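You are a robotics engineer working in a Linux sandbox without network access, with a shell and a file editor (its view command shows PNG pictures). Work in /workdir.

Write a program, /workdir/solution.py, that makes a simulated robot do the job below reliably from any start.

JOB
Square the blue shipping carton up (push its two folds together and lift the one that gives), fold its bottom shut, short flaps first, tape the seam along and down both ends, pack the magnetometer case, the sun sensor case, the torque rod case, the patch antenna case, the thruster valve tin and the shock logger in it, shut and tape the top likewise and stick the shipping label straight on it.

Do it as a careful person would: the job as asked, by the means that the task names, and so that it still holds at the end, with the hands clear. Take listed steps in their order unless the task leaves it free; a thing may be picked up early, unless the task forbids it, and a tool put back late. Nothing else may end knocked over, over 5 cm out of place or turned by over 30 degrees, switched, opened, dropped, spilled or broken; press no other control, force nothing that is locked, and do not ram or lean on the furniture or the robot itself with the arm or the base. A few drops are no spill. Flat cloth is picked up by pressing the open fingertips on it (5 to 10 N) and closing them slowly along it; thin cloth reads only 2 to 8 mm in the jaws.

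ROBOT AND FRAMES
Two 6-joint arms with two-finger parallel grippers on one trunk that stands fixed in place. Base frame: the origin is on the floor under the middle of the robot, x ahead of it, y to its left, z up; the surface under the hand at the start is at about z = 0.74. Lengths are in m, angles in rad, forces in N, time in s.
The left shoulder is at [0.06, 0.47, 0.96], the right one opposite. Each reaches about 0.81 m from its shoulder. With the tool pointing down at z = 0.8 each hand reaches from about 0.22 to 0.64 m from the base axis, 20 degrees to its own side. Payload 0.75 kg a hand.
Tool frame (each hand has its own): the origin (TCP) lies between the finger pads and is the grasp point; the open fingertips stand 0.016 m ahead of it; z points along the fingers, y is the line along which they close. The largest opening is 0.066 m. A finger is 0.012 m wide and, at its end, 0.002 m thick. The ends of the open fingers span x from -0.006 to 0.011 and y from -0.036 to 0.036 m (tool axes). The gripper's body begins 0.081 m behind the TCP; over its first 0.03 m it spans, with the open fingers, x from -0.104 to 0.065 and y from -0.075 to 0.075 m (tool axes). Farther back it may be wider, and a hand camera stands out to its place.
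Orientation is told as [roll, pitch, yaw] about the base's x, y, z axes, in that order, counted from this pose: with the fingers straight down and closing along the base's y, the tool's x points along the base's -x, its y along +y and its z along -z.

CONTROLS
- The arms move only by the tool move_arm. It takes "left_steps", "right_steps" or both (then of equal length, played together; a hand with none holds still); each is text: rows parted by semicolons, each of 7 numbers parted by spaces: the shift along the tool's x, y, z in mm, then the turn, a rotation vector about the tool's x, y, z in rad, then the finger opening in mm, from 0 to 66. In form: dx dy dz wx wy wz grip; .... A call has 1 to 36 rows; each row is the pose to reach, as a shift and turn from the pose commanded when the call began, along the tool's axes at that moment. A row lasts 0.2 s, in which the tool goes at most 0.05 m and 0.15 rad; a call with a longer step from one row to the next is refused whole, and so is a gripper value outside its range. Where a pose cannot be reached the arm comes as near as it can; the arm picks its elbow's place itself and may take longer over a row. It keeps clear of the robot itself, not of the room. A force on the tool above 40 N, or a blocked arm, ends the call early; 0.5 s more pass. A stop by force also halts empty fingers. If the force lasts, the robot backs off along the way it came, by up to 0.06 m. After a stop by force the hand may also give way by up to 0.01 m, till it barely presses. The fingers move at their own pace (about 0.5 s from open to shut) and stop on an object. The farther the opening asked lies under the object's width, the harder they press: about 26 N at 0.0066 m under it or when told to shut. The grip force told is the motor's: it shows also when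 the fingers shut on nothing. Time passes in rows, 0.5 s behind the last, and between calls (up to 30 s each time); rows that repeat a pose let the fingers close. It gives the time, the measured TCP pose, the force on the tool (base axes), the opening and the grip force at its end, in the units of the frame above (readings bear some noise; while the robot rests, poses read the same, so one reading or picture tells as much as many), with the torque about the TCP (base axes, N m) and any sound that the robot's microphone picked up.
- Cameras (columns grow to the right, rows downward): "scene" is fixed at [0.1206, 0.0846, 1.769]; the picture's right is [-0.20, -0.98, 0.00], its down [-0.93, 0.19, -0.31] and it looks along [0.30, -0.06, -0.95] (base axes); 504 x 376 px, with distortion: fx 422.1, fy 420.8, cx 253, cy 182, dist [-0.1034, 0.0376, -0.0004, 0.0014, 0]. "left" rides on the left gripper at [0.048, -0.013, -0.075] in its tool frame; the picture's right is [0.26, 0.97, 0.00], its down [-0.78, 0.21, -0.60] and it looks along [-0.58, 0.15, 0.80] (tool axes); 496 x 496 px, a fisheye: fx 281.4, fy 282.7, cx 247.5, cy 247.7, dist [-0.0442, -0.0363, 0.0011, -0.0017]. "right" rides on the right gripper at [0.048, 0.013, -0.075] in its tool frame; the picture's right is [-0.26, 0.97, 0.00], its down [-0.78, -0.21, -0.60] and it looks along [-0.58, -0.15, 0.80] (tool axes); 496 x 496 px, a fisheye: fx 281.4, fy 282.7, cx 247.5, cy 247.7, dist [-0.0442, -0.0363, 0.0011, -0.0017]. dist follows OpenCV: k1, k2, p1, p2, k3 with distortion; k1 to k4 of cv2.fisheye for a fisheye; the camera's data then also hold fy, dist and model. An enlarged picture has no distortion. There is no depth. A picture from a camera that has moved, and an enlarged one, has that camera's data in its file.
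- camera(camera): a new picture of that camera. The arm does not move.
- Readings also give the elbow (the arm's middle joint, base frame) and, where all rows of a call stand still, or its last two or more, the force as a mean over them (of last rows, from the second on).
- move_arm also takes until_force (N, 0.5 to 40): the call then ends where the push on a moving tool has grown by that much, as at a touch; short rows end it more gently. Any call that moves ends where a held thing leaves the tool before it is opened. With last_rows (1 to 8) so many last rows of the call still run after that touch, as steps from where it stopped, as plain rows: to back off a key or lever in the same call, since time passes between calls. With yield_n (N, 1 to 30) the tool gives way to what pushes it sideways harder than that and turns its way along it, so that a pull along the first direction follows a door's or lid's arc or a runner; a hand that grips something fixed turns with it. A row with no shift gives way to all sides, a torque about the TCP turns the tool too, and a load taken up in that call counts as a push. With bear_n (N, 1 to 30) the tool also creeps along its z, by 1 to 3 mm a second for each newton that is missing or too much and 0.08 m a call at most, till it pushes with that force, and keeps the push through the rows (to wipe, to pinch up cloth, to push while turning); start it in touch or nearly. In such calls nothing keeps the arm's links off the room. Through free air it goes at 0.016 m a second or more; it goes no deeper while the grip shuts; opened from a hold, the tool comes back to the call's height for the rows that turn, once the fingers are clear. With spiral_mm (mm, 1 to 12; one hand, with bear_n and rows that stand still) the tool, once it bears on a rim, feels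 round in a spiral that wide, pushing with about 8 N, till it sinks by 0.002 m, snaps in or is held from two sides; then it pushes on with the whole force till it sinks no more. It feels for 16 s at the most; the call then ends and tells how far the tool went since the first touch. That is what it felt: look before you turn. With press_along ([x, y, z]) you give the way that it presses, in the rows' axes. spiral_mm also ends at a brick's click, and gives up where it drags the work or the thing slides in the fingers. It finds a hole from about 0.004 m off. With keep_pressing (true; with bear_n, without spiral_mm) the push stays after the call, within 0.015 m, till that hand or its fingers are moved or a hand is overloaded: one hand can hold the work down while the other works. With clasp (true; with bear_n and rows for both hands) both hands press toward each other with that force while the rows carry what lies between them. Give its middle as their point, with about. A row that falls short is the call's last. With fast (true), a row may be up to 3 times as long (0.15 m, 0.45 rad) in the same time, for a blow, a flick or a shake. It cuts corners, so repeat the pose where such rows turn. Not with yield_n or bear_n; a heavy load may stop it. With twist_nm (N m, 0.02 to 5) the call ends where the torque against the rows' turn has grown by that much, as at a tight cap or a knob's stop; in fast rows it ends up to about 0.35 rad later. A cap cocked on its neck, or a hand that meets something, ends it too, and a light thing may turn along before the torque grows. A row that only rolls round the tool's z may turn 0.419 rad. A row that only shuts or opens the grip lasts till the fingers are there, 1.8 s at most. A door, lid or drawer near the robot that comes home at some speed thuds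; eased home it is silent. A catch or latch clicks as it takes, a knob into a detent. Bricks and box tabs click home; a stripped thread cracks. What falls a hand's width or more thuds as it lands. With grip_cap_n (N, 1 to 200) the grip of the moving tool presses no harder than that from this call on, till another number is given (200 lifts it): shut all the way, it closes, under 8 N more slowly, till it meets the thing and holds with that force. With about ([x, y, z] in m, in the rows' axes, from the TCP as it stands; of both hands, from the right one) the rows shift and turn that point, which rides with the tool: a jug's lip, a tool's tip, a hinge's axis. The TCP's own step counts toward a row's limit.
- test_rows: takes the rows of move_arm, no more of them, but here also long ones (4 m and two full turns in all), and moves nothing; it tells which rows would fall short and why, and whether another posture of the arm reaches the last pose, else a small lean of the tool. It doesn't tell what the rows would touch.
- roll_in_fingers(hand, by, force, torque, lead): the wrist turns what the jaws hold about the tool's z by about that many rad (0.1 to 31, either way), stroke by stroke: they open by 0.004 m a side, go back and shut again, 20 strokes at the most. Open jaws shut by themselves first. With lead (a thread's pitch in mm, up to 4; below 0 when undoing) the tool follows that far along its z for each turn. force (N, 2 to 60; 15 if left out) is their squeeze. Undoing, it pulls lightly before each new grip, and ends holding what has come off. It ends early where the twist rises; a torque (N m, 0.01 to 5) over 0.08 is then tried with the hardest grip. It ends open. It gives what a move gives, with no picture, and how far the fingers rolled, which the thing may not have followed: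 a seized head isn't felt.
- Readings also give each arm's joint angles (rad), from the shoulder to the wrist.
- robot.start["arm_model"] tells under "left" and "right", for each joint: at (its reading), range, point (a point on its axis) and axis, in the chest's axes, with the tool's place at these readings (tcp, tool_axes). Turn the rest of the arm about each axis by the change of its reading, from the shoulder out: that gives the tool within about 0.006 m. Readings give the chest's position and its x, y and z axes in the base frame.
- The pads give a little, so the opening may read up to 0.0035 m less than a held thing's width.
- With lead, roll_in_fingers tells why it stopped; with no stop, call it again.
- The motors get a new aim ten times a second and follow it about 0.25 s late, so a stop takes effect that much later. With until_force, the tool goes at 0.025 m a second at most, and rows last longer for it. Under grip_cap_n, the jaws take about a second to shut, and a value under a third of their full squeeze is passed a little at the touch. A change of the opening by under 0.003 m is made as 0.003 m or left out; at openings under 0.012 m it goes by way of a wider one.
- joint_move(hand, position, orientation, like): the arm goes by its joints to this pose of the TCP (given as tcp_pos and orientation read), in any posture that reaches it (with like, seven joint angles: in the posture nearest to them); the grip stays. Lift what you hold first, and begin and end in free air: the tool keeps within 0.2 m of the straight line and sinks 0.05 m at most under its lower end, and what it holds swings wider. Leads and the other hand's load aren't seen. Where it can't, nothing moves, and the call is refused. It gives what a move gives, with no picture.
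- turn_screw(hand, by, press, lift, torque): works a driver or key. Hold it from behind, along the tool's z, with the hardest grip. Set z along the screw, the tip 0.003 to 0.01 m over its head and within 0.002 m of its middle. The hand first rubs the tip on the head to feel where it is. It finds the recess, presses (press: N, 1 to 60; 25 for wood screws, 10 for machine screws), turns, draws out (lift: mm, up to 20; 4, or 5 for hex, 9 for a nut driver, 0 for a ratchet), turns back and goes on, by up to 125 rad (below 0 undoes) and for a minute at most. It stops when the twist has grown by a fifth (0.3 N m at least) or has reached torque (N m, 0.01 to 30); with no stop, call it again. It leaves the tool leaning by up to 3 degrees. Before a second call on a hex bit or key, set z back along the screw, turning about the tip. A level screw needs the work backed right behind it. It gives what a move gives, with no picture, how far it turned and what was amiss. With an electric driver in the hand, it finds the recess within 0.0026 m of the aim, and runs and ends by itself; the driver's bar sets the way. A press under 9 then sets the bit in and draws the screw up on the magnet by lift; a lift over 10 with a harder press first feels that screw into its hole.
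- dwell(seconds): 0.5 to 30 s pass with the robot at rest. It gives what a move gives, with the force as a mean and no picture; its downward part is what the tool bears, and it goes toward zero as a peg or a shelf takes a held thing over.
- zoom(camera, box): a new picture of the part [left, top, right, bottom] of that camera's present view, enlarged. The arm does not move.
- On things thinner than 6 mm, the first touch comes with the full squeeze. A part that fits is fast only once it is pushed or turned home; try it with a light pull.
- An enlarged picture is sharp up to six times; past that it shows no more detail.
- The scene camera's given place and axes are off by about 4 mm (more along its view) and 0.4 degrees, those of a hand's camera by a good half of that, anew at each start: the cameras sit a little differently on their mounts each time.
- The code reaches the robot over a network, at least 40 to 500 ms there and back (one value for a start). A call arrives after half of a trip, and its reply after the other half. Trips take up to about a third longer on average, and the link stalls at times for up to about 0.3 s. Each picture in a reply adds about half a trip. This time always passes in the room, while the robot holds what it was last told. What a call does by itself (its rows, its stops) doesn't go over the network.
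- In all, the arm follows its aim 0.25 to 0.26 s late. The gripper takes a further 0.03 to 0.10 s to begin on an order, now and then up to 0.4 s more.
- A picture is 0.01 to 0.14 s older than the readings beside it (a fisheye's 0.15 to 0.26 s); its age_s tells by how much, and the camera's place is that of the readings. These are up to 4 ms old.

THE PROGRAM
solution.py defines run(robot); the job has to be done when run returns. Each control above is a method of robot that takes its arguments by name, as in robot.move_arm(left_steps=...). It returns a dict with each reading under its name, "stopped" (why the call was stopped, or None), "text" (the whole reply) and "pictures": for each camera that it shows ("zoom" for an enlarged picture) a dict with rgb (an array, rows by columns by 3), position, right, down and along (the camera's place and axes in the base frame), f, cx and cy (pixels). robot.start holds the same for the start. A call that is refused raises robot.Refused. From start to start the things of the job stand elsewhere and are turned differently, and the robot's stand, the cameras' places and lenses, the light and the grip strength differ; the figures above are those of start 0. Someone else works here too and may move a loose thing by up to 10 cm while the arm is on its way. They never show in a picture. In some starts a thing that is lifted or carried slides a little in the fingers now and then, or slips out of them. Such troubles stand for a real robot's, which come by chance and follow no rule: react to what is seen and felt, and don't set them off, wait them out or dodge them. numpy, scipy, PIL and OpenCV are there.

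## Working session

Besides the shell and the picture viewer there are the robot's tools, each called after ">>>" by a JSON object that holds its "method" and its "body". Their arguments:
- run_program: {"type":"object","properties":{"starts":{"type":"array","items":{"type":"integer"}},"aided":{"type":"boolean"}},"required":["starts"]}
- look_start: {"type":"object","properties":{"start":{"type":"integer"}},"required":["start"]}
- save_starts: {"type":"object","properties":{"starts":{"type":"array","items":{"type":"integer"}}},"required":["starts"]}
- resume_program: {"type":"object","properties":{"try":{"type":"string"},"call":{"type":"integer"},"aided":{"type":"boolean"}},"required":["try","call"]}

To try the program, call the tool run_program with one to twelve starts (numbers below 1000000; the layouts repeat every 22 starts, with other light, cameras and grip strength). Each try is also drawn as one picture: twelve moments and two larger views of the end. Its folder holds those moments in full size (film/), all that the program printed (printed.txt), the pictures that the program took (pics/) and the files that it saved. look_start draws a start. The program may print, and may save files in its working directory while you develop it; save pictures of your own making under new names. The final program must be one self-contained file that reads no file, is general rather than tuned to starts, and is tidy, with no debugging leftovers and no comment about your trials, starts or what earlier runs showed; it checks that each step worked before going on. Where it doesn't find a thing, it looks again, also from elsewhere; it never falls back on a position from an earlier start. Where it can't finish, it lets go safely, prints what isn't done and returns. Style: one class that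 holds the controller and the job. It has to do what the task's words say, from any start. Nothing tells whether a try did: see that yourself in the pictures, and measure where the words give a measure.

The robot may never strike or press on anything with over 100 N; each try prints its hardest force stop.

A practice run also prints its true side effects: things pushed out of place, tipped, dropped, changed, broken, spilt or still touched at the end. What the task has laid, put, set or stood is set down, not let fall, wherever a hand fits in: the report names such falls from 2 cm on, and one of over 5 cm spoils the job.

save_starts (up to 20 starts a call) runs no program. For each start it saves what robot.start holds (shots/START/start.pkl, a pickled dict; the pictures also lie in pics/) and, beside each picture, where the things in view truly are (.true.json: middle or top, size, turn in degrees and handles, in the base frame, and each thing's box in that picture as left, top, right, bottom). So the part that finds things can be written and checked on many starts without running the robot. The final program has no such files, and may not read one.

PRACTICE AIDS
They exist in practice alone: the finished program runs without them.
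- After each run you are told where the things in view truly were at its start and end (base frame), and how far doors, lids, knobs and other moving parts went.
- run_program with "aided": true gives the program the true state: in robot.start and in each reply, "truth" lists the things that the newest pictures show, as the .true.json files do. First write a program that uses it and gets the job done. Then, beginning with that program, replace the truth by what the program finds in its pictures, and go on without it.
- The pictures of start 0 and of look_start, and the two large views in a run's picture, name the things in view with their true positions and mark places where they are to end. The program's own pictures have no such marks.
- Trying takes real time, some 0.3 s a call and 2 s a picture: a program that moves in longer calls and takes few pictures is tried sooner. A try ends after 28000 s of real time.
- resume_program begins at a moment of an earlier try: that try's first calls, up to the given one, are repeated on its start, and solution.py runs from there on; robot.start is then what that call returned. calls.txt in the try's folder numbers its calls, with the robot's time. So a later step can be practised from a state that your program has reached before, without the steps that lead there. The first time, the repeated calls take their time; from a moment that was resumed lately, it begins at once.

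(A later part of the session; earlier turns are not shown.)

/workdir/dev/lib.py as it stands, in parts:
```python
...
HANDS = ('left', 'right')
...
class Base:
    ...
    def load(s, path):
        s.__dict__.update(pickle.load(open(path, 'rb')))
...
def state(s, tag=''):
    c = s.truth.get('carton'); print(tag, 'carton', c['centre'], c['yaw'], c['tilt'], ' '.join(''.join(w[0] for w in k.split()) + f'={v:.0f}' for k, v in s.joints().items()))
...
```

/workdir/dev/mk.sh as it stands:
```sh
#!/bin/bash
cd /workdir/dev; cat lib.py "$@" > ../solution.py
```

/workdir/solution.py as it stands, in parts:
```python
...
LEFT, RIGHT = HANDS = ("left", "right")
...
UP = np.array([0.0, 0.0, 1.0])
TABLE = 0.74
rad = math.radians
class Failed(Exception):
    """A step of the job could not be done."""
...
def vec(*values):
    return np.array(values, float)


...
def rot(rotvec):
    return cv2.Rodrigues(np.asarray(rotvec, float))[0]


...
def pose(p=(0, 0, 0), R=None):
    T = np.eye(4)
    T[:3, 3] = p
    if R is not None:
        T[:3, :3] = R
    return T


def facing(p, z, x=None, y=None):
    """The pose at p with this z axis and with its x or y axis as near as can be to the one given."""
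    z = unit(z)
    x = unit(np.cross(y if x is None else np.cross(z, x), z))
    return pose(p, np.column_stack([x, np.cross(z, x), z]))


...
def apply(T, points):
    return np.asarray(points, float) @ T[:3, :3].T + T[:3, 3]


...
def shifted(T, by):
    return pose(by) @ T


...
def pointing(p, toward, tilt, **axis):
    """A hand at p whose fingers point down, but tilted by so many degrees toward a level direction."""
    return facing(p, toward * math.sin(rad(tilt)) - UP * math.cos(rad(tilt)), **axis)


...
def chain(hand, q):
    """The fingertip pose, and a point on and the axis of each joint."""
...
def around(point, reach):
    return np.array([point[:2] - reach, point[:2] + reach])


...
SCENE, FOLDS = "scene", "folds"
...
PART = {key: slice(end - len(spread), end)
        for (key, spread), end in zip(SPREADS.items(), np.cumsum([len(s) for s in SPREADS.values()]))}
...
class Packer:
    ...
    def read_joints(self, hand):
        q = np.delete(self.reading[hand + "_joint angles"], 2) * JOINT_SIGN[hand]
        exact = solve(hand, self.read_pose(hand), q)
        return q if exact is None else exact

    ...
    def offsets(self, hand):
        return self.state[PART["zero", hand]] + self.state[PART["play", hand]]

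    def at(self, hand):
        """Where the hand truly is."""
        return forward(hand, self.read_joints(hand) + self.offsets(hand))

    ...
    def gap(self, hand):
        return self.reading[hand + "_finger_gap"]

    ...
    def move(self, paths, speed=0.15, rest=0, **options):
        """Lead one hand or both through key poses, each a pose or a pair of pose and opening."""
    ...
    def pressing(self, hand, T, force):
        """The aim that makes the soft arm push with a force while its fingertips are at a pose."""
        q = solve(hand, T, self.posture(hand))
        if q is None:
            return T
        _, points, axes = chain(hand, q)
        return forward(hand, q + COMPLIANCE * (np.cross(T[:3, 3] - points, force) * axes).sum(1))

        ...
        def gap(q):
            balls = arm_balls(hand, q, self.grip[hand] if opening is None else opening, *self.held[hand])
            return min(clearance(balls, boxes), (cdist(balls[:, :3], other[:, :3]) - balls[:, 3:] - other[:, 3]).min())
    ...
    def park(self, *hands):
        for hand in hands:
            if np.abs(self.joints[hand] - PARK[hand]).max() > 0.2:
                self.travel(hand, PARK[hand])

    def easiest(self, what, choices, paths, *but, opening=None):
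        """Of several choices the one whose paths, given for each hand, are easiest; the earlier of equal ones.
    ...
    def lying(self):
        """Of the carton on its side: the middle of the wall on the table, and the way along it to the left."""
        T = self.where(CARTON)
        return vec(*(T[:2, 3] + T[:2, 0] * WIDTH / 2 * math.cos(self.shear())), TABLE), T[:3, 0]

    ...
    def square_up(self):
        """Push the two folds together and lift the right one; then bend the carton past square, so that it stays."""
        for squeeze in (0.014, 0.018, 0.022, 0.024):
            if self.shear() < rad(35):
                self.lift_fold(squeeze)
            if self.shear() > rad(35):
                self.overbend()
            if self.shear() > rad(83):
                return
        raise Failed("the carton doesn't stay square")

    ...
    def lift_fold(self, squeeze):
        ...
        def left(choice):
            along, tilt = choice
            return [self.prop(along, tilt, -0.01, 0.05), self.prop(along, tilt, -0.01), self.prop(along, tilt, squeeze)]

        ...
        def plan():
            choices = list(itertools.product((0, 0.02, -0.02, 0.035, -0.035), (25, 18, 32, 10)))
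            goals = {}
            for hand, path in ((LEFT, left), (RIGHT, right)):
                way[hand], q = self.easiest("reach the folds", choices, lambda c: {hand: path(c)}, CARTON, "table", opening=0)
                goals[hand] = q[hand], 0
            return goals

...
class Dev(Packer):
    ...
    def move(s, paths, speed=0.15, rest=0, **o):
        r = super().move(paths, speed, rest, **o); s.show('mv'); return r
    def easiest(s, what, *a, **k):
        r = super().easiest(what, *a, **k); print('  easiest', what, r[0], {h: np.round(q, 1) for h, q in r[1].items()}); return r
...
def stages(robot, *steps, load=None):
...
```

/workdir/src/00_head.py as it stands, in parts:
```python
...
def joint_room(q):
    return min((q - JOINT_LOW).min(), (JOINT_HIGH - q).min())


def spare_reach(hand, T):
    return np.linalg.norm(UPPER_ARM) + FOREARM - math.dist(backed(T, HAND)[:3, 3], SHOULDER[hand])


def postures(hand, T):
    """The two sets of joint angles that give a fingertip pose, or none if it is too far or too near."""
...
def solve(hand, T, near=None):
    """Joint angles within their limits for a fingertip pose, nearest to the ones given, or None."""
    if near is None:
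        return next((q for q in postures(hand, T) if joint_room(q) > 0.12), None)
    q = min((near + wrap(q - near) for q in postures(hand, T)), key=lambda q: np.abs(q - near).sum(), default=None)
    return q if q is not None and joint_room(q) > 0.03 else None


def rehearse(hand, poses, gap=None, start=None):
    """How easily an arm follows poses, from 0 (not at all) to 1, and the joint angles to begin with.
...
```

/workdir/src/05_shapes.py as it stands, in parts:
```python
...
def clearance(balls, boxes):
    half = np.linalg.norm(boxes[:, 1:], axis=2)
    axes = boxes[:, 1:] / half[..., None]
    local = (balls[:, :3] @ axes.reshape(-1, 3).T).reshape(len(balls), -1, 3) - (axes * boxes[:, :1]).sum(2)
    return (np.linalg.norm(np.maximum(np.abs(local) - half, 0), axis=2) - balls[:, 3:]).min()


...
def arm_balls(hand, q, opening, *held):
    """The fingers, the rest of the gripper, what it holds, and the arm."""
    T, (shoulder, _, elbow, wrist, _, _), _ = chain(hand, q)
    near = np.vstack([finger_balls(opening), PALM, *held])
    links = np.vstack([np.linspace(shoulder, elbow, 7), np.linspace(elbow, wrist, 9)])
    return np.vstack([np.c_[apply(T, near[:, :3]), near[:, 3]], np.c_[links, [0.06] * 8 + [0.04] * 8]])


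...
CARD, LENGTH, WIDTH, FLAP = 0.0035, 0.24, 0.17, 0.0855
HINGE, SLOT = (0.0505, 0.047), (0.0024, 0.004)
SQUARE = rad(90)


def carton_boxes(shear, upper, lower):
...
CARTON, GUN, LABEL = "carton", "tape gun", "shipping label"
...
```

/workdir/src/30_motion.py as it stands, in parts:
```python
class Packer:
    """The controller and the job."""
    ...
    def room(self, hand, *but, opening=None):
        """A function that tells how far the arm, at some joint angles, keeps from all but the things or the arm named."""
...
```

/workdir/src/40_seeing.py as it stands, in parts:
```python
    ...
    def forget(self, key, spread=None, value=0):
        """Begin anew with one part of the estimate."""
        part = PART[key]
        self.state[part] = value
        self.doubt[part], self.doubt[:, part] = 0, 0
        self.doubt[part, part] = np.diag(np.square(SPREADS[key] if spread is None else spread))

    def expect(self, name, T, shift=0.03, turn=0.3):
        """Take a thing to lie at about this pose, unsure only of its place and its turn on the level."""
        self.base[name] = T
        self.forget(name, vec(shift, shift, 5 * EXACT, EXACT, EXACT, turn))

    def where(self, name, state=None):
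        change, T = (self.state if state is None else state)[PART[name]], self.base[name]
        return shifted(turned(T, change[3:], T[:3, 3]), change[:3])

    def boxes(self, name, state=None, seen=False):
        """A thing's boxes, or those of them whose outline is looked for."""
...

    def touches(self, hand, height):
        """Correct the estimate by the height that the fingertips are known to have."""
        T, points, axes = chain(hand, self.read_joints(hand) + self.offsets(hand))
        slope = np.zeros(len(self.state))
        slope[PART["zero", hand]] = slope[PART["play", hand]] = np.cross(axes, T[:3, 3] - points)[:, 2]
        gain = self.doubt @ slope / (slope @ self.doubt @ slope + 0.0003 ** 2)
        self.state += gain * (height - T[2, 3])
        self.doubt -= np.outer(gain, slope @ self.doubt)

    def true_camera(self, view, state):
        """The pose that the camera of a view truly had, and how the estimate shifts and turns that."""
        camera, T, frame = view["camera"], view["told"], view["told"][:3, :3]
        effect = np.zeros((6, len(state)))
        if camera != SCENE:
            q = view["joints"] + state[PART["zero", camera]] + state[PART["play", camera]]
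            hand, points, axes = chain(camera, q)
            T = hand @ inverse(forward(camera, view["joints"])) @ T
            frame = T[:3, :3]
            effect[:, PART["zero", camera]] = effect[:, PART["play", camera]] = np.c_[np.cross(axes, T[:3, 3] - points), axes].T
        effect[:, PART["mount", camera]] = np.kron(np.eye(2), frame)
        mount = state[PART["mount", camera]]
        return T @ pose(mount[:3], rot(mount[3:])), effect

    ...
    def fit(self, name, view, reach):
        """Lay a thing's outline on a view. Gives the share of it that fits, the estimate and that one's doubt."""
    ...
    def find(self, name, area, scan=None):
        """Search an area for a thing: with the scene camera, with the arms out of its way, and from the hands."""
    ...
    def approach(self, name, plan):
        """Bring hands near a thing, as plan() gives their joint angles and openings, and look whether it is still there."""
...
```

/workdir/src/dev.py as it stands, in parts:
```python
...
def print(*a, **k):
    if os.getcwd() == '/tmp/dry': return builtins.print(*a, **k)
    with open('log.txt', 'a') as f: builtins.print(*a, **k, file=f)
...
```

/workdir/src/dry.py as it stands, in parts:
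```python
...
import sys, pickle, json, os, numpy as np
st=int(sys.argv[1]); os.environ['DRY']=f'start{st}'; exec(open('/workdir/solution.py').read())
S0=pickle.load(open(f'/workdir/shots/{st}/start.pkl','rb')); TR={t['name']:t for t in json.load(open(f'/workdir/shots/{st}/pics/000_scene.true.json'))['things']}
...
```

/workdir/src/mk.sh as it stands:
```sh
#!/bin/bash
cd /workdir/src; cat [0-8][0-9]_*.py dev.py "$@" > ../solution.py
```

View /workdir/start0/pics/000_scene.png

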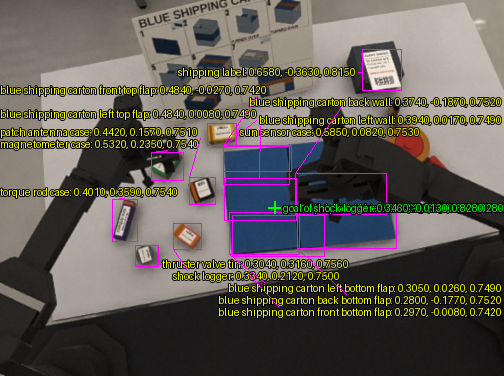

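```bash
cd /workdir; python3 -c "
import json
d=json.load(open('shots/5/pics/000_scene.true.json'))
for t in d['things']: print({k:v for k,v in t.items() if k!='box'})
print([k for k in d])
"; ls pics | head -50; python3 -c "
import pickle,numpy as np
np.set_printoptions(precision=2,suppress=True,linewidth=200)
L=pickle.load(open('dev/layouts.pkl','rb'))
for k in sorted(L): print(k, {n[:6]:np.round(v,2).tolist() for n,v in L[k].items()})
"
```

```text
{'name': 'blue shipping carton', 'centre': [0.358, 0.023, 0.742], 'size': [0.24, 0.101, 0.004], 'yaw': -89.0, 'tilt': 0, 'foot_top_z': [0.74, 0.743]}
{'name': 'magnetometer case', 'centre': [0.479, 0.206, 0.754], 'size': [0.075, 0.05, 0.028], 'yaw': -82.0, 'tilt': 0, 'foot_top_z': [0.74, 0.768]}
{'name': 'blue shipping carton inside', 'top': [0.314, 0.022, 0.828], 'size': [0.228, 0.158], 'yaw': -89.0}
{'name': 'sun sensor case', 'centre': [0.447, 0.36, 0.753], 'size': [0.07, 0.045, 0.026], 'yaw': 106.0, 'tilt': 0, 'foot_top_z': [0.74, 0.766]}
{'name': 'torque rod case', 'centre': [0.589, 0.177, 0.754], 'size': [0.1, 0.028, 0.028], 'yaw': -20.0, 'tilt': 0, 'foot_top_z': [0.74, 0.768]}
{'name': 'patch antenna case', 'centre': [0.486, 0.456, 0.751], 'size': [0.055, 0.052, 0.022], 'yaw': 139.0, 'tilt': 0, 'foot_top_z': [0.74, 0.762]}
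{'name': 'thruster valve tin', 'centre': [0.39, 0.237, 0.756], 'size': [0.048, 0.048, 0.032], 'yaw': 4.0, 'tilt': 0, 'foot_top_z': [0.74, 0.772]}
{'name': 'shock logger', 'centre': [0.347, 0.336, 0.75], 'size': [0.06, 0.036, 0.02], 'yaw': 145.0, 'tilt': 0, 'foot_top_z': [0.74, 0.76]}
{'name': 'shipping label', 'centre': [0.727, -0.324, 0.815], 'size': [0.076, 0.114, 0.0], 'yaw': -91.0, 'tilt': 0, 'foot_top_z': [0.814, 0.816]}
{'name': 'blue shipping carton back wall', 'centre': [0.362, -0.147, 0.752], 'moves': 'turns', 'axis': [-1.0, -0.02, 0.0], 'pivot': [0.364, -0.267, 0.75], 'now': 178.0, 'shut_open': [90.0, 0.0]}
{'name': 'blue shipping carton back bottom flap', 'centre': [0.268, -0.149, 0.752], 'handles': [[0.234, -0.188, 0.752]], 'moves': 'turns', 'axis': [0.02, -1.0, 0.0], 'pivot': [0.311, -0.148, 0.752], 'now': 0.0, 'shut_open': [90.0, 0.0]}
{'name': 'blue shipping carton left wall', 'centre': [0.357, 0.058, 0.749], 'moves': 'turns', 'axis': [-1.0, -0.02, 0.0], 'pivot': [0.359, -0.027, 0.75], 'now': 2.0, 'shut_open': [90.0, 0.0]}
{'name': 'blue shipping carton front bottom flap', 'centre': [0.264, 0.021, 0.742], 'handles': [[0.229, 0.059, 0.742]], 'moves': 'turns', 'axis': [-0.02, 1.0, 0.0], 'pivot': [0.308, 0.022, 0.742], 'now': 0.0, 'shut_open': [90.0, 0.0]}
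{'name': 'blue shipping carton back top flap', 'centre': [0.456, -0.145, 0.752], 'handles': [[0.49, -0.144, 0.752]], 'moves': 'turns', 'axis': [-0.02, 1.0, 0.0], 'pivot': [0.412, -0.146, 0.752], 'now': 0.0, 'shut_open': [90.0, 0.0]}
{'name': 'blue shipping carton left bottom flap', 'centre': [0.267, 0.056, 0.749], 'handles': [[0.233, 0.028, 0.75]], 'moves': 'turns', 'axis': [0.02, -1.0, 0.03], 'pivot': [0.311, 0.057, 0.749], 'now': 0.0, 'shut_open': [90.0, 0.0]}
{'name': 'blue shipping carton front top flap', 'centre': [0.452, 0.025, 0.742], 'handles': [[0.487, 0.026, 0.742]], 'moves': 'turns', 'axis': [0.02, -1.0, 0.0], 'pivot': [0.409, 0.024, 0.742], 'now': 0.0, 'shut_open': [90.0, 0.0]}
['time_s', 'things']
0 {'carton': [0.39, -0.02, -96.0], 'magnet': [0.53, 0.24, -41.0], 'sun se': [0.58, 0.08, 87.0], 'torque': [0.4, 0.36, -23.0], 'patch ': [0.44, 0.16, 100.0], 'thrust': [0.3, 0.32, 8.0], 'shock ': [0.33, 0.21, 44.0], 'shippi': [0.66, -0.36, -92.0], 'tape g': [0.42, -0.41, 26.0], 'edge': 0.2, 'foot': [0.66, 0.03, 0.09]}
1 {'carton': [0.4, -0.06, -87.0], 'magnet': [0.59, 0.08, 91.0], 'sun se': [0.31, 0.21, -7.0], 'torque': [0.45, 0.35, 1.0], 'patch ': [0.42, 0.18, 110.0], 'thrust': [0.5, 0.23, -138.0], 'shock ': [0.32, 0.35, 152.0], 'shippi': [0.68, -0.47, -72.0], 'tape g': [0.44, -0.49, 20.0], 'edge': 0.19, 'foot': [0.65, -0.08, -0.03]}
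2 {'carton': [0.42, 0.07, -103.0], 'magnet': [0.37, 0.31, 64.0], 'sun se': [0.62, 0.26, -177.0], 'torque': [0.67, 0.43, -19.0], 'patch ': [0.53, 0.29, 175.0], 'thrust': [0.45, 0.32, -95.0], 'shock ': [0.41, 0.51, -163.0], 'shippi': [0.7, -0.34, -66.0], 'tape g': [0.44, -0.34, 5.0], 'edge': 0.24, 'foot': [0.65, -0.02, 0.0]}
3 {'magnet': [0.64, 0.16, -96.0], 'sun se': [0.37, 0.18, 133.0], 'torque': [0.57, 0.3, 88.0], 'patch ': [0.5, 0.31, -145.0], 'thrust': [0.65, 0.27, 103.0], 'shock ': [0.38, 0.39, -32.0], 'shippi': [0.74, -0.4, -90.0], 'carton': [0.41, -0.06, -90.0], 'tape g': [0.5, -0.41, 4.0], 'edge': 0.3, 'foot': [0.71, 0.0, 0.0]}
4 {'carton': [0.36, 0.01, -77.0], 'magnet': [0.45, 0.35, 130.0], 'sun se': [0.3, 0.36, -83.0], 'torque': [0.65, 0.19, -94.0], 'patch ': [0.44, 0.25, -99.0], 'thrust': [0.58, 0.3, -6.0], 'shock ': [0.37, 0.47, 113.0], 'shippi': [0.73, -0.36, -74.0], 'tape g': [0.48, -0.36, -8.0], 'edge': 0.25, 'foot': [0.71, 0.0, 0.0]}
5 {'carton': [0.36, 0.02, -89.0], 'magnet': [0.48, 0.21, -82.0], 'sun se': [0.45, 0.36, 106.0], 'torque': [0.59, 0.18, -20.0], 'patch ': [0.49, 0.46, 139.0], 'thrust': [0.39, 0.24, 4.0], 'shock ': [0.35, 0.34, 145.0], 'shippi': [0.73, -0.32, -91.0], 'tape g': [0.47, -0.43, -14.0], 'edge': 0.25, 'foot': [0.71, 0.0, 0.0]}
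6 {'carton': [0.42, 0.06, -85.0], 'magnet': [0.49, 0.46, 11.0], 'sun se': [0.3, 0.26, 77.0], 'torque': [0.52, 0.31, -170.0], 'patch ': [0.65, 0.38, 22.0], 'thrust': [0.38, 0.25, -108.0], 'shock ': [0.36, 0.38, -54.0], 'shippi': [0.76, -0.32, -128.0], 'tape g': [0.46, -0.39, 20.0], 'edge': 0.25, 'foot': [0.69, 0.07, 0.0]}
7 {'carton': [0.38, 0.07, -55.0], 'magnet': [0.31, 0.27, -166.0], 'sun se': [0.55, 0.36, 92.0], 'torque': [0.55, 0.22, 79.0], 'patch ': [0.64, 0.18, -129.0], 'thrust': [0.36, 0.48, 112.0], 'shock ': [0.29, 0.36, 60.0], 'shippi': [0.67, -0.31, -101.0], 'tape g': [0.44, -0.35, 26.0], 'edge': 0.24, 'foot': [0.71, 0.0, 0.0]}
8 {'carton': [0.4, -0.04, -89.0], 'magnet': [0.55, 0.17, 115.0], 'sun se': [0.29, 0.32, 84.0], 'torque': [0.38, 0.16, 129.0], 'patch ': [0.48, 0.29, 128.0], 'thrust': [0.37, 0.38, -117.0], 'shock ': [0.28, 0.19, 113.0], 'shippi': [0.68, -0.42, -109.0], 'tape g': [0.4, -0.46, 22.0], 'edge': 0.2, 'foot': [0.71, 0.02, 0.0]}
9 {'carton': [0.35, -0.08, -73.0], 'magnet': [0.57, -0.04, -29.0], 'sun se': [0.44, 0.15, 23.0], 'torque': [0.39, 0.32, -88.0], 'patch ': [0.52, 0.33, 83.0], 'thrust': [0.59, 0.19, 72.0], 'shock ': [0.43, 0.23, 7.0], 'shippi': [0.69, -0.4, -109.0], 'tape g': [0.44, -0.47, 12.0], 'edge': 0.25, 'foot': [0.71, -0.07, 0.0]}
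10 {'carton': [0.36, -0.07, -84.0], 'magnet': [0.65, -0.11, -83.0], 'sun se': [0.37, 0.16, -116.0], 'torque': [0.55, 0.07, -58.0], 'patch ': [0.47, 0.32, 87.0], 'thrust': [0.65, 0.14, 45.0], 'shock ': [0.54, 0.19, -88.0], 'shippi': [0.68, -0.49, -106.0], 'tape g': [0.45, -0.49, 12.0], 'edge': 0.25, 'foot': [0.71, 0.0, 0.0]}
11 {'carton': [0.36, 0.02, -90.0], 'magnet': [0.54, 0.26, 8.0], 'sun se': [0.3, 0.27, 49.0], 'torque': [0.59, 0.08, -15.0], 'patch ': [0.32, 0.37, -156.0], 'thrust': [0.58, 0.16, 120.0], 'shock ': [0.41, 0.26, 60.0], 'shippi': [0.75, -0.35, -60.0], 'tape g': [0.49, -0.34, 0.0], 'edge': 0.18, 'foot': [0.71, 0.0, 0.0]}
12 {'carton': [0.42, 0.06, -90.0], 'magnet': [0.66, 0.28, -92.0], 'sun se': [0.51, 0.26, -75.0], 'torque': [0.6, 0.08, 78.0], 'patch ': [0.41, 0.4, 53.0], 'thrust': [0.54, 0.42, -114.0], 'shock ': [0.29, 0.42, 98.0], 'shippi': [0.68, -0.35, -90.0], 'tape g': [0.44, -0.37, 2.0], 'edge': 0.25, 'foot': [0.72, 0.01, 0.0]}
13 {'carton': [0.42, -0.14, -90.0], 'magnet': [0.44, 0.09, -1.0], 'sun se': [0.28, 0.02, 94.0], 'torque': [0.68, -0.18, 80.0], 'patch ': [0.6, -0.08, 155.0], 'thrust': [0.55, 0.23, 157.0], 'shock ': [0.47, 0.22, 51.0], 'shippi': [0.68, -0.55, -90.0], 'tape g': [0.45, -0.58, 4.0], 'edge': 0.26, 'foot': [0.71, -0.19, 0.0]}
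14 {'carton': [0.35, 0.04, -75.0], 'magnet': [0.56, 0.06, -70.0], 'sun se': [0.38, 0.26, -149.0], 'torque': [0.48, 0.34, 107.0], 'patch ': [0.61, 0.17, -87.0], 'thrust': [0.63, 0.36, 150.0], 'shock ': [0.37, 0.36, -15.0], 'shippi': [0.73, -0.35, -64.0], 'tape g': [0.43, -0.31, -4.0], 'edge': 0.25, 'foot': [0.71, 0.0, 0.0]}
15 {'carton': [0.4, 0.02, -92.0], 'magnet': [0.4, 0.21, -92.0], 'sun se': [0.32, 0.28, -23.0], 'torque': [0.59, 0.13, -102.0], 'patch ': [0.43, 0.3, -161.0], 'thrust': [0.58, 0.31, -88.0], 'shock ': [0.39, 0.39, 103.0], 'shippi': [0.67, -0.36, -60.0], 'tape g': [0.43, -0.39, -2.0], 'edge': 0.25, 'foot': [0.72, 0.02, -0.05]}
16 {'carton': [0.42, -0.1, -82.0], 'magnet': [0.44, 0.31, -99.0], 'sun se': [0.38, 0.14, -87.0], 'torque': [0.48, 0.12, 68.0], 'patch ': [0.62, -0.07, 44.0], 'thrust': [0.3, 0.21, -136.0], 'shock ': [0.64, 0.11, 110.0], 'shippi': [0.65, -0.51, -89.0], 'tape g': [0.44, -0.59, 6.0], 'edge': 0.26, 'foot': [0.72, -0.12, 0.1]}
17 {'carton': [0.5, -0.07, -78.0], 'magnet': [0.48, 0.4, 148.0], 'sun se': [0.3, 0.1, -88.0], 'torque': [0.5, 0.19, 58.0], 'patch ': [0.37, 0.24, 124.0], 'thrust': [0.57, 0.3, -62.0], 'shock ': [0.38, 0.4, -60.0], 'shippi': [0.68, -0.44, -72.0], 'tape g': [0.45, -0.49, 33.0], 'edge': 0.26, 'foot': [0.68, -0.08, -0.04]}
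18 {'carton': [0.39, -0.01, -91.0], 'magnet': [0.47, 0.16, -173.0], 'sun se': [0.51, 0.27, 82.0], 'torque': [0.6, 0.14, 38.0], 'patch ': [0.33, 0.39, -32.0], 'thrust': [0.62, 0.33, -165.0], 'shock ': [0.38, 0.21, -49.0], 'shippi': [0.77, -0.4, -67.0], 'tape g': [0.5, -0.43, 20.0], 'edge': 0.25, 'foot': [0.77, -0.03, 0.1]}
19 {'carton': [0.42, 0.06, -90.0], 'magnet': [0.6, 0.33, -18.0], 'sun se': [0.32, 0.26, -2.0], 'torque': [0.62, 0.22, -130.0], 'patch ': [0.44, 0.4, 171.0], 'thrust': [0.58, 0.42, 146.0], 'shock ': [0.42, 0.3, 76.0], 'shippi': [0.68, -0.35, -90.0], 'tape g': [0.44, -0.38, 2.0], 'edge': 0.25, 'foot': [0.71, 0.0, 0.0]}
```

```bash
cd /workdir/src; cp 50_square.py old/50_square_v1.py; python3 - <<'EOF'
import re
s=open('40_seeing.py').read()
old=s[s.index("    def touches(self"):s.index("    def true_camera")]
new='''    def touches_table(self, hand):
        """Correct the estimate by the hand's lower fingertip lying on the table, unless it is too far off for that."""
        T, points, axes = chain(hand, self.read_joints(hand) + self.offsets(hand))
        tip = min(apply(T, np.outer((-1, 1), (0, self.gap(hand) / 2 + 0.002, 0))), key=lambda p: p[2])
        if abs(TABLE - tip[2]) < 0.005:
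            slope = np.zeros(len(self.state))
            slope[PART["zero", hand]] = slope[PART["play", hand]] = np.cross(axes, tip - points)[:, 2]
            gain = self.doubt @ slope / (slope @ self.doubt @ slope + 0.0003 ** 2)
            self.state += gain * (TABLE - tip[2])
            self.doubt -= np.outer(gain, slope @ self.doubt)

'''
open('40_seeing.py','w').write(s.replace(old,new))
EOF
cat > 50_square.py <<'EOF'

    # ------------------------------------------------------------ squaring up

    def shear(self):
        return self.state[PART[FOLDS]][0]

    def lying(self):
        """Of the carton on its side: the middle of the wall on the table, and the way along it to the left."""
        T = self.where(CARTON)
        return vec(*(T[:2, 3] + T[:2, 0] * WIDTH / 2 * math.cos(self.shear())), TABLE), T[:3, 0]

    def expect_lying(self, foot, u, degrees):
        self.expect(CARTON, facing(foot - u * WIDTH / 2 * math.cos(rad(degrees)), np.cross(UP, u), x=u), 0.02, 0.1)
        self.forget(FOLDS, [0.15] + [0.02] * 4, (rad(degrees), 0, 0, 0, 0))

    def see_lying(self):
        """Measure where the carton lies on its side and how far it has opened."""
        (foot, u), fits = self.lying(), []
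        view = self.view(SCENE, foot + UP * 0.08 - u * 0.04, 0.26)
        for degrees in (math.degrees(self.shear()), 86, 60, 40, 20, 2):
            self.expect_lying(foot, u, degrees)
            fits.append((*self.fit(CARTON, view, 0.03), self.base[CARTON]))
            if fits[-1][0] > 0.85:
                break
        share, self.state, self.doubt, self.base[CARTON] = max(fits, key=lambda fit: fit[0])
        if share < 0.7:
            self.find(CARTON, around(foot, 0.2))

    def square_up(self):
        """The flat carton gives only if both folds are pushed at the height of their creases, so a few are tried."""
        for heights in ((0, 0), (-0.001, -0.0015), (0.001, 0.0015), (-0.001, 0.0015), (0.001, -0.0015)) * 2:
            self.bend_open(*heights)
            self.park(RIGHT, LEFT)
            self.see_lying()
            if self.shear() > rad(81):
                return
        raise Failed("the carton doesn't stay square")

    def prop(self, angle, along, tilt, drift, height):
        """The left fingertips against the left fold; they lean away as the wall rises, and push the carton along."""
        foot, u = self.lying()
        tip = foot + u * (LENGTH / 2 + 0.003 - np.interp(angle, (30, 80), (0, drift))) + np.cross(UP, u) * along
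        return pointing(tip + UP * (0.0025 + height), -u, np.interp(angle, (55, 88), (tilt, 44)), y=u)

    def astride(self, angle, along, tilt, drift, height):
        """The right fingers at the rising fold: the lower one behind it, the upper one soon on the top wall."""
        foot, u = self.lying()
        tilt = np.interp(angle, (30, 70, 100, 135), (tilt, 32, 32, 24))
        slant = max(rad(angle), SQUARE - rad(tilt))
        depth = np.interp(angle, (26, 50), (0, ASTRIDE * math.sin(rad(tilt)) / math.sin(slant) - CARD))
        crease = foot - u * (LENGTH / 2 + 0.002 + np.interp(angle, (30, 80), (0, drift))) + np.cross(UP, u) * along
        tip = (crease + UP * (CARD + height) + WIDTH * (UP * math.sin(rad(angle)) - u * math.cos(rad(angle)))
               + depth * (u * math.cos(slant) - UP * math.sin(slant)))
        return pointing(tip, u, tilt, y=u) @ pose((0, ASTRIDE / 2, 0))

    def bend_open(self, *heights):
        """Push the two folds together and lift the right one; then bend the carton far past square, so that it stays."""
        start, stance = math.degrees(self.shear()), {}
        grips, openings = {LEFT: self.prop, RIGHT: self.astride}, {LEFT: 0, RIGHT: ASTRIDE}

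        def place(hand, angle, out=0.0, up=0.0):
            away = self.lying()[1] * (out if hand == LEFT else -out)
            return shifted(grips[hand](angle, *stance[hand], heights[hand == RIGHT]), away + UP * up)

        def sweep(hand, choice):
            stance[hand] = choice
            return {hand: [place(hand, start, 0.01, 0.05), place(hand, start, 0.01)]
                    + [place(hand, angle) for angle in np.linspace(start, 88 if hand == LEFT else 135, 8)]}

        def plan():
            goals, drift = {}, np.clip(self.lying()[0][1] + 0.04, 0.03, 0.12)
            drifts = np.clip(drift + vec(0, 0.03, -0.03, 0.06), 0, 0.14)
            for hand in HANDS:
                choices = [(along, tilt, drift) for drift in drifts for tilt in (28, 21, 14)
                           for along in (0, 0.02, -0.02, 0.038, -0.038)]
                stance[hand], q = self.easiest("reach the folds", choices, lambda choice: sweep(hand, choice),
                                               CARTON, "table", opening=openings[hand])
                goals[hand], drifts = (q[hand], openings[hand]), stance[hand][2:]
            return goals

        def bend(angles, hands=HANDS, share=1.0, **options):
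            paths, u = {hand: [] for hand in hands}, self.lying()[1]
            for angle in angles:
                inward = np.interp(angle, (12, 26, 60, 88, 105, 135), (20, 16, 11, 20, 18, 12)) * share
                onward = np.interp(angle, (2, 90, 135), (0, 6.5, 9)) * share
                force = rot(np.cross(UP, u) * rad(angle)) @ (u * inward + UP * onward)
                for hand in hands:
                    push = force if hand == RIGHT else -u * max(force @ u, 0)
                    paths[hand].append(self.pressing(hand, place(hand, angle), push))
            return self.move(paths, **{"speed": 0.06, **options})

        def span():
            return math.dist(self.at(LEFT)[:3, 3], apply(self.at(RIGHT), (0, -ASTRIDE / 2, 0)))

        self.approach(CARTON, plan)
        (foot, u), flat = self.lying(), start < 12
        if flat:
            self.move({hand: [place(hand, start, 0.01, 0.05), place(hand, start, 0.01, 0.005)] for hand in HANDS}, 0.08)
            self.move({LEFT: place(LEFT, start, 0.01, -0.006), RIGHT: place(RIGHT, 0, 0.01, -0.007)}, 0.03, rest=1)
            for hand in HANDS:
                self.touches_table(hand)
        self.move({hand: [place(hand, start, 0.01), place(hand, start)] for hand in HANDS}, 0.02 if flat else 0.06)
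        gives = bend([start], speed=0.03) and span() > math.dist(*[place(hand, start)[:3, 3] for hand in HANDS])
        if gives and flat:
            before = span()
            gives = bend(np.linspace(start, 26, 7)[1:], speed=0.04) and 0.005 < before - span() < 0.024
            if not gives:
                bend(np.linspace(26, start, 5)[1:], share=0.7)
        if not gives:
            self.move({hand: [place(hand, start), place(hand, start, 0.012), place(hand, start, 0.03, 0.06)] for hand in HANDS}, 0.05)
            return
        bend(np.linspace(max(start, 26), 88, 13))
        self.move({LEFT: [place(LEFT, 88, 0.008, 0.01), place(LEFT, 88, 0.04, 0.08), place(LEFT, 88, 0.16, 0.2)]})
        bend(range(92, 138, 4), [RIGHT], rest=25)
        bend(range(132, 95, -6), [RIGHT], 0.6)
        self.move({RIGHT: [place(RIGHT, 90), place(RIGHT, 82, 0.004, 0.008), place(RIGHT, 82, 0.03, 0.08)]}, 0.06)
        self.expect_lying(foot - u * stance[LEFT][2], u, 85)
EOF
python3 - <<'EOF'
s=open('/workdir/src/05_shapes.py').read()
s=s.replace("SQUARE = rad(90)\n","SQUARE = rad(90)\nASTRIDE = 0.036  # the opening with which the fingers span a fold\n")
open('/workdir/src/05_shapes.py','w').write(s)
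EOF
cat > y.py <<'EOF'
def run(robot): stages(robot, 'survey', 'calibrate', '>cal', 'square_up', '>sq')
EOF
cat > dry_more.py <<'EOF'
_span=math.dist
_move=Dev.move
def _bo(s,*h):
    import inspect,textwrap
    src=textwrap.dedent(_SRC[_SRC.index('    def bend_open'):_SRC.index('self.expect_lying(foot - u * stance[LEFT][2], u, 85)')+60].rsplit('\n',1)[0])
    src=src.replace('if gives and flat:','gives = True\n    if gives and flat:').replace(' and 0.005 < before - span() < 0.024','')
    g=dict(globals()); exec(src,g); g['bend_open'](s,*h)
_SRC=open('/workdir/solution.py').read()
Dev.bend_open=_bo
EOF
./mk.sh y.py; for i in $(seq 0 19); do ./dry.py $i 2>&1 | grep -v '^==\|checkpoint' | cut -c1-150; done
```

```text
  easiest reach the folds (0.038, 28, np.float64(0.09)) {'left': array([-0.7,  0.5,  1.9, -0.7,  0.6,  0. ])}
  easiest reach the folds (0.02, 28, np.float64(0.09)) {'right': array([ 0.2,  0.2,  2.4,  0.9,  0.6, -0.4])}
dry end 0 58.099999999999994
  easiest reach the folds (0.038, 28, np.float64(0.06)) {'left': array([-0.8,  0.5,  1.8, -0.7,  0.5, -0.3])}
  easiest reach the folds (0.038, 21, np.float64(0.06)) {'right': array([ 0.1,  0.2,  2.2,  0.6,  0.8, -0.3])}
dry end 1 57.7
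  easiest reach the folds (0, 28, np.float64(0.11294954740706611)) {'left': array([-0.4,  0.6,  1.7, -0.6,  0.9,  0.3])}
  easiest reach the folds (0, 28, np.float64(0.11294954740706611)) {'right': array([0.5, 0.3, 2.2, 0.9, 0.5, 0. ])}
dry end 2 58.3
  easiest reach the folds (-0.038, 28, np.float64(0.03)) {'left': array([-0.7,  0.7,  1.5, -0.6,  0.8, -0.3])}
  easiest reach the folds (0, 21, np.float64(0.03)) {'right': array([ 0.1,  0.3,  2.1,  0.5,  0.8, -0.3])}
dry end 3 60.1
  easiest reach the folds (0, 28, np.float64(0.053949547407066124)) {'left': array([-0.8,  0.3,  2.2, -0.9,  0.3, -0.2])}
  easiest reach the folds (0.02, 21, np.float64(0.053949547407066124)) {'right': array([ 0.3,  0.4,  2. ,  0.5,  0.8, -0.2])}
dry end 4 58.1
  easiest reach the folds (0.038, 28, np.float64(0.06294822818292277)) {'left': array([-0.7,  0.3,  2.2, -0.9,  0.5,  0.1])}
  easiest reach the folds (0, 28, np.float64(0.06294822818292277)) {'right': array([ 0.3,  0.3,  2.2,  0.8,  0.7, -0.3])}
dry end 5 56.900000000000006
  easiest reach the folds (-0.038, 28, np.float64(0.09794841733402722)) {'left': array([-0.4,  0.5,  1.8, -0.7,  0.7,  0. ])}
  easiest reach the folds (0.038, 28, np.float64(0.09794841733402722)) {'right': array([ 0.4,  0.4,  2. ,  0.7,  0.8, -0.2])}
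dry end 6 58.9
  easiest reach the folds (-0.038, 21, np.float64(0.11395758455012617)) {'left': array([-0.7,  0.2,  2.3, -0.3,  0.3, -1.1])}
  easiest reach the folds (0.038, 21, np.float64(0.11395758455012617)) {'right': array([ 0.4,  0.8,  1.1,  0.4,  1.3, -0.3])}
JUMP left 0.7363415626414147
dry end 7 60.5
  easiest reach the folds (0.038, 28, np.float64(0.09)) {'left': array([-0.8,  0.5,  1.9, -0.7,  0.5, -0.2])}
  easiest reach the folds (0.038, 14, np.float64(0.09)) {'right': array([ 0.3,  0.2,  2.2,  0.4,  0.7, -0. ])}
dry end 8 58.3
  easiest reach the folds (-0.038, 14, np.float64(0.06)) {'left': array([-0.9,  0.6,  1.7, -0.1,  0.7, -1.1])}
  easiest reach the folds (0.038, 14, np.float64(0.06)) {'right': array([ 0.2,  0.3,  2.1,  0.3,  0.8, -0.4])}
dry end 9 60.3
  easiest reach the folds (0.038, 28, np.float64(0.06)) {'left': array([-0.9,  0.5,  1.9, -0.7,  0.4, -0.5])}
  easiest reach the folds (0, 28, np.float64(0.06)) {'right': array([ 0. ,  0.3,  2.2,  0.7,  0.9, -0.6])}
dry end 10 57.9
  easiest reach the folds (0, 28, np.float64(0.06394822029662314)) {'left': array([-0.6,  0.4,  2. , -0.8,  0.6,  0.1])}
  easiest reach the folds (0, 28, np.float64(0.06394822029662314)) {'right': array([ 0.3,  0.3,  2.2,  0.8,  0.7, -0.3])}
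dry end 11 57.9
  easiest reach the folds (0, 28, np.float64(0.09494822029662314)) {'left': array([-0.5,  0.5,  1.9, -0.7,  0.7,  0.1])}
  easiest reach the folds (0.02, 28, np.float64(0.09494822029662314)) {'right': array([ 0.4,  0.4,  2. ,  0.7,  0.7, -0.2])}
dry end 12 58.5
  easiest reach the folds (0.038, 28, np.float64(0.06)) {'left': array([-0.9,  0.7,  1.4, -0.5,  0.7, -0.5])}
  easiest reach the folds (0, 28, np.float64(0.06)) {'right': array([-0.2,  0.4,  2. ,  0.6,  0.9, -0.6])}
dry end 13 59.9
  easiest reach the folds (-0.02, 21, np.float64(0.11294998464723069)) {'left': array([-0.7,  0.3,  2.2, -0.5,  0.4, -0.5])}
Traceback (most recent call last):
  File "<string>", line 1143, in stages
  File "<string>", line 989, in square_up
  File "<string>", line 7, in _bo
  File "<string>", line 40, in bend_open
  File "<string>", line 944, in approach
  File "<string>", line 21, in plan
  File "<string>", line 1129, in easiest
  File "<string>", line 724, in easiest
Failed: there is no room to reach the folds

dry end 14 9.600000000000001
  easiest reach the folds (-0.038, 14, np.float64(0.1199482518394194)) {'left': array([-0.6,  0.6,  1.5, -0.3,  0.9, -0.4])}
  easiest reach the folds (0.02, 28, np.float64(0.1199482518394194)) {'right': array([ 0.3,  0.3,  2.2,  0.8,  0.7, -0.3])}
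dry end 15 60.3
  easiest reach the folds (0, 28, np.float64(0.09)) {'left': array([-0.8,  0.6,  1.6, -0.5,  0.6, -0.6])}
  easiest reach the folds (0, 28, np.float64(0.09)) {'right': array([-0. ,  0.5,  1.8,  0.6,  1. , -0.5])}
dry end 16 60.5
  easiest reach the folds (0.02, 28, np.float64(0.06)) {'left': array([-0.7,  0.7,  1.5, -0.5,  0.6, -0.5])}
  easiest reach the folds (0, 14, np.float64(0.06)) {'right': array([ 0.1,  0.7,  1.3,  0.3,  1.2, -0.2])}
dry end 17 62.099999999999994
  easiest reach the folds (0.02, 28, np.float64(0.09)) {'left': array([-0.7,  0.5,  1.9, -0.7,  0.6, -0.1])}
  easiest reach the folds (0, 28, np.float64(0.09)) {'right': array([ 0.2,  0.3,  2.2,  0.8,  0.7, -0.4])}
dry end 18 57.7
  easiest reach the folds (0, 28, np.float64(0.09494822029662314)) {'left': array([-0.5,  0.5,  1.9, -0.7,  0.7,  0.1])}
  easiest reach the folds (0.02, 28, np.float64(0.09494822029662314)) {'right': array([ 0.4,  0.4,  2. ,  0.7,  0.7, -0.2])}
dry end 19 58.1
```

```bash
cd /workdir/src; cat >> dev.py <<'EOF'
def why(s, hand, poses, *but, opening=None):
    o = []
    for q in postures(hand, poses[0]):
        w = dict(room=9, reach=9, bend=9, gap=(9, ''))
        for i, T in enumerate(poses):
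            q = solve(hand, T, q)
            if q is None: w['lost'] = i; break
            b = arm_balls(hand, q, s.grip[hand] if opening is None else opening, *s.held[hand])
            g = min([(round(clearance(b, x), 3), n[:6], i) for n, x in {**s.fixtures, **{n: s.boxes(n) for n in s.base}}.items() if n not in but])
            w.update(room=round(min(w['room'], joint_room(q)), 2), reach=round(min(w['reach'], spare_reach(hand, T)), 3), bend=round(min(w['bend'], abs(q[4])), 2), gap=min(w['gap'], g))
        o.append(str(w).replace('np.float64', ''))
    return ' || '.join(o)
def easiest_dev(s, what, choices, paths, *but, **k):
    choices = list(choices)
    try: r = Packer.easiest(s, what, choices, paths, *but, **k)
    except Failed:
        for c in choices[::1 + len(choices) // int(os.environ.get('WHY', 8))]:
            for h, p in paths(c).items(): print('   why', np.round(c, 3) if np.ndim(c) < 2 else '', h, why(s, h, p, *but, **k))
        raise
    e = {h: round(rehearse(h, p, s.room(h, *HANDS, *but, **k), r[1][h])[0], 2) for h, p in paths(r[0]).items()}
    print('  easiest', what, str([np.round(v, 3).tolist() if not isinstance(v, str) else v for v in r[0]]) if isinstance(r[0], tuple) else r[0], {h[0]: (float(e[h]), np.round(q, 1).tolist()) for h, q in r[1].items()}); return r
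Dev.easiest = easiest_dev
EOF
./mk.sh y.py; WHY=20 ./dry.py 14 | cut -c1-220; for i in 7 9 15 17 8; do ./dry.py $i | grep easiest; done
```

```text
== survey
== calibrate
== >cal
checkpoint cal call 4
== square_up
  easiest reach the folds [-0.02, 21, 0.113] {'l': (0.93, [-0.7, 0.3, 2.2, -0.5, 0.4, -0.5])}
   why [ 0.    28.     0.113] right {'room': (0.63), 'reach': (0.129), 'bend': (0.79), 'gap': ((-0.012), 'tape g', 1)} || {'room': (0.07), 'reach': (0.172), 'bend': (0.79), 'gap': ((-0.012), 'tape g', 1), 'lost': 7}
   why [ 0.02  28.     0.113] right {'room': (0.67), 'reach': (0.146), 'bend': (0.76), 'gap': ((-0.012), 'tape g', 1)} || {'room': (0.09), 'reach': (0.191), 'bend': (0.76), 'gap': ((-0.012), 'tape g', 1), 'lost': 7}
   why [-0.02  28.     0.113] right {'room': (0.59), 'reach': (0.111), 'bend': (0.83), 'gap': ((-0.012), 'tape g', 1)} || {'room': (0.05), 'reach': (0.153), 'bend': (0.83), 'gap': ((-0.012), 'tape g', 1), 'lost': 7}
   why [ 0.038 28.     0.113] right {'room': (0.71), 'reach': (0.161), 'bend': (0.73), 'gap': ((-0.012), 'tape g', 1)} || {'room': (0.1), 'reach': (0.208), 'bend': (0.73), 'gap': ((-0.012), 'tape g', 1), 'lost': 7}
   why [-0.038 28.     0.113] right {'room': (0.54), 'reach': (0.096), 'bend': (0.87), 'gap': ((-0.012), 'tape g', 1)} || {'room': (0.04), 'reach': (0.136), 'bend': (0.87), 'gap': ((-0.012), 'tape g', 1), 'lost': 7}
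   why [ 0.    21.     0.113] right {'room': (0.64), 'reach': (0.129), 'bend': (0.75), 'gap': ((-0.012), 'tape g', 1)} || {'room': (0.03), 'reach': (0.184), 'bend': (0.75), 'gap': ((-0.012), 'tape g', 1), 'lost': 4}
   why [ 0.02  21.     0.113] right {'room': (0.69), 'reach': (0.146), 'bend': (0.71), 'gap': ((-0.012), 'tape g', 1)} || {'room': (0.05), 'reach': (0.204), 'bend': (0.71), 'gap': ((-0.012), 'tape g', 1), 'lost': 4}
   why [-0.02  21.     0.113] right {'room': (0.6), 'reach': (0.111), 'bend': (0.8), 'gap': ((-0.012), 'tape g', 1)} || {'room': (0.07), 'reach': (0.168), 'bend': (0.8), 'gap': ((-0.012), 'tape g', 1), 'lost': 3}
   why [ 0.038 21.     0.113] right {'room': (0.72), 'reach': (0.161), 'bend': (0.68), 'gap': ((-0.007), 'tape g', 1)} || {'room': (0.06), 'reach': (0.221), 'bend': (0.68), 'gap': ((-0.007), 'tape g', 1), 'lost': 4}
   why [-0.038 21.     0.113] right {'room': (0.56), 'reach': (0.096), 'bend': (0.84), 'gap': ((-0.012), 'tape g', 1)} || {'room': (0.05), 'reach': (0.151), 'bend': (0.84), 'gap': ((-0.012), 'tape g', 1), 'lost': 3}
   why [ 0.    14.     0.113] right {'room': (0.65), 'reach': (0.129), 'bend': (0.74), 'gap': ((-0.012), 'tape g', 1)} || {'room': 9, 'reach': 9, 'bend': 9, 'gap': (9, ''), 'lost': 0}
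   why [ 0.02  14.     0.113] right {'room': (0.69), 'reach': (0.146), 'bend': (0.7), 'gap': ((-0.012), 'tape g', 1)} || {'room': 9, 'reach': 9, 'bend': 9, 'gap': (9, ''), 'lost': 0}
   why [-0.02  14.     0.113] right {'room': (0.6), 'reach': (0.111), 'bend': (0.79), 'gap': ((-0.012), 'tape g', 1)} || {'room': 9, 'reach': 9, 'bend': 9, 'gap': (9, ''), 'lost': 0}
   why [ 0.038 14.     0.113] right {'room': (0.73), 'reach': (0.161), 'bend': (0.66), 'gap': ((-0.002), 'tape g', 1)} || {'room': 9, 'reach': 9, 'bend': 9, 'gap': (9, ''), 'lost': 0}
   why [-0.038 14.     0.113] right {'room': (0.56), 'reach': (0.096), 'bend': (0.83), 'gap': ((-0.012), 'tape g', 1)} || {'room': 9, 'reach': 9, 'bend': 9, 'gap': (9, ''), 'lost': 0}
Traceback (most recent call last):
  File "<string>", line 1143, in stages
  File "<string>", line 989, in square_up
  File "<string>", line 7, in _bo
  File "<string>", line 40, in bend_open
  File "<string>", line 944, in approach
  File "<string>", line 21, in plan
  File "<string>", line 1161, in easiest_dev
  File "<string>", line 724, in easiest
Failed: there is no room to reach the folds

dry end 14 9.600000000000001
  easiest reach the folds [-0.038, 21, 0.114] {'l': (0.44, [-0.7, 0.2, 2.3, -0.3, 0.3, -1.1])}
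  easiest reach the folds [0.038, 21, 0.114] {'r': (0.98, [0.4, 0.8, 1.1, 0.4, 1.3, -0.3])}
  easiest reach the folds [-0.038, 14, 0.06] {'l': (0.91, [-0.9, 0.6, 1.7, -0.1, 0.7, -1.1])}
  easiest reach the folds [0.038, 14, 0.06] {'r': (0.58, [0.2, 0.3, 2.1, 0.3, 0.8, -0.4])}
  easiest reach the folds [-0.038, 14, 0.12] {'l': (0.47, [-0.6, 0.6, 1.5, -0.3, 0.9, -0.4])}
  easiest reach the folds [0.02, 28, 0.12] {'r': (0.99, [0.3, 0.3, 2.2, 0.8, 0.7, -0.3])}
  easiest reach the folds [0.02, 28, 0.06] {'l': (0.99, [-0.7, 0.7, 1.5, -0.5, 0.6, -0.5])}
  easiest reach the folds [0, 14, 0.06] {'r': (0.98, [0.1, 0.7, 1.3, 0.3, 1.2, -0.2])}
  easiest reach the folds [0.038, 28, 0.09] {'l': (0.48, [-0.8, 0.5, 1.9, -0.7, 0.5, -0.2])}
  easiest reach the folds [0.038, 14, 0.09] {'r': (0.65, [0.3, 0.2, 2.2, 0.4, 0.7, -0.0])}
```

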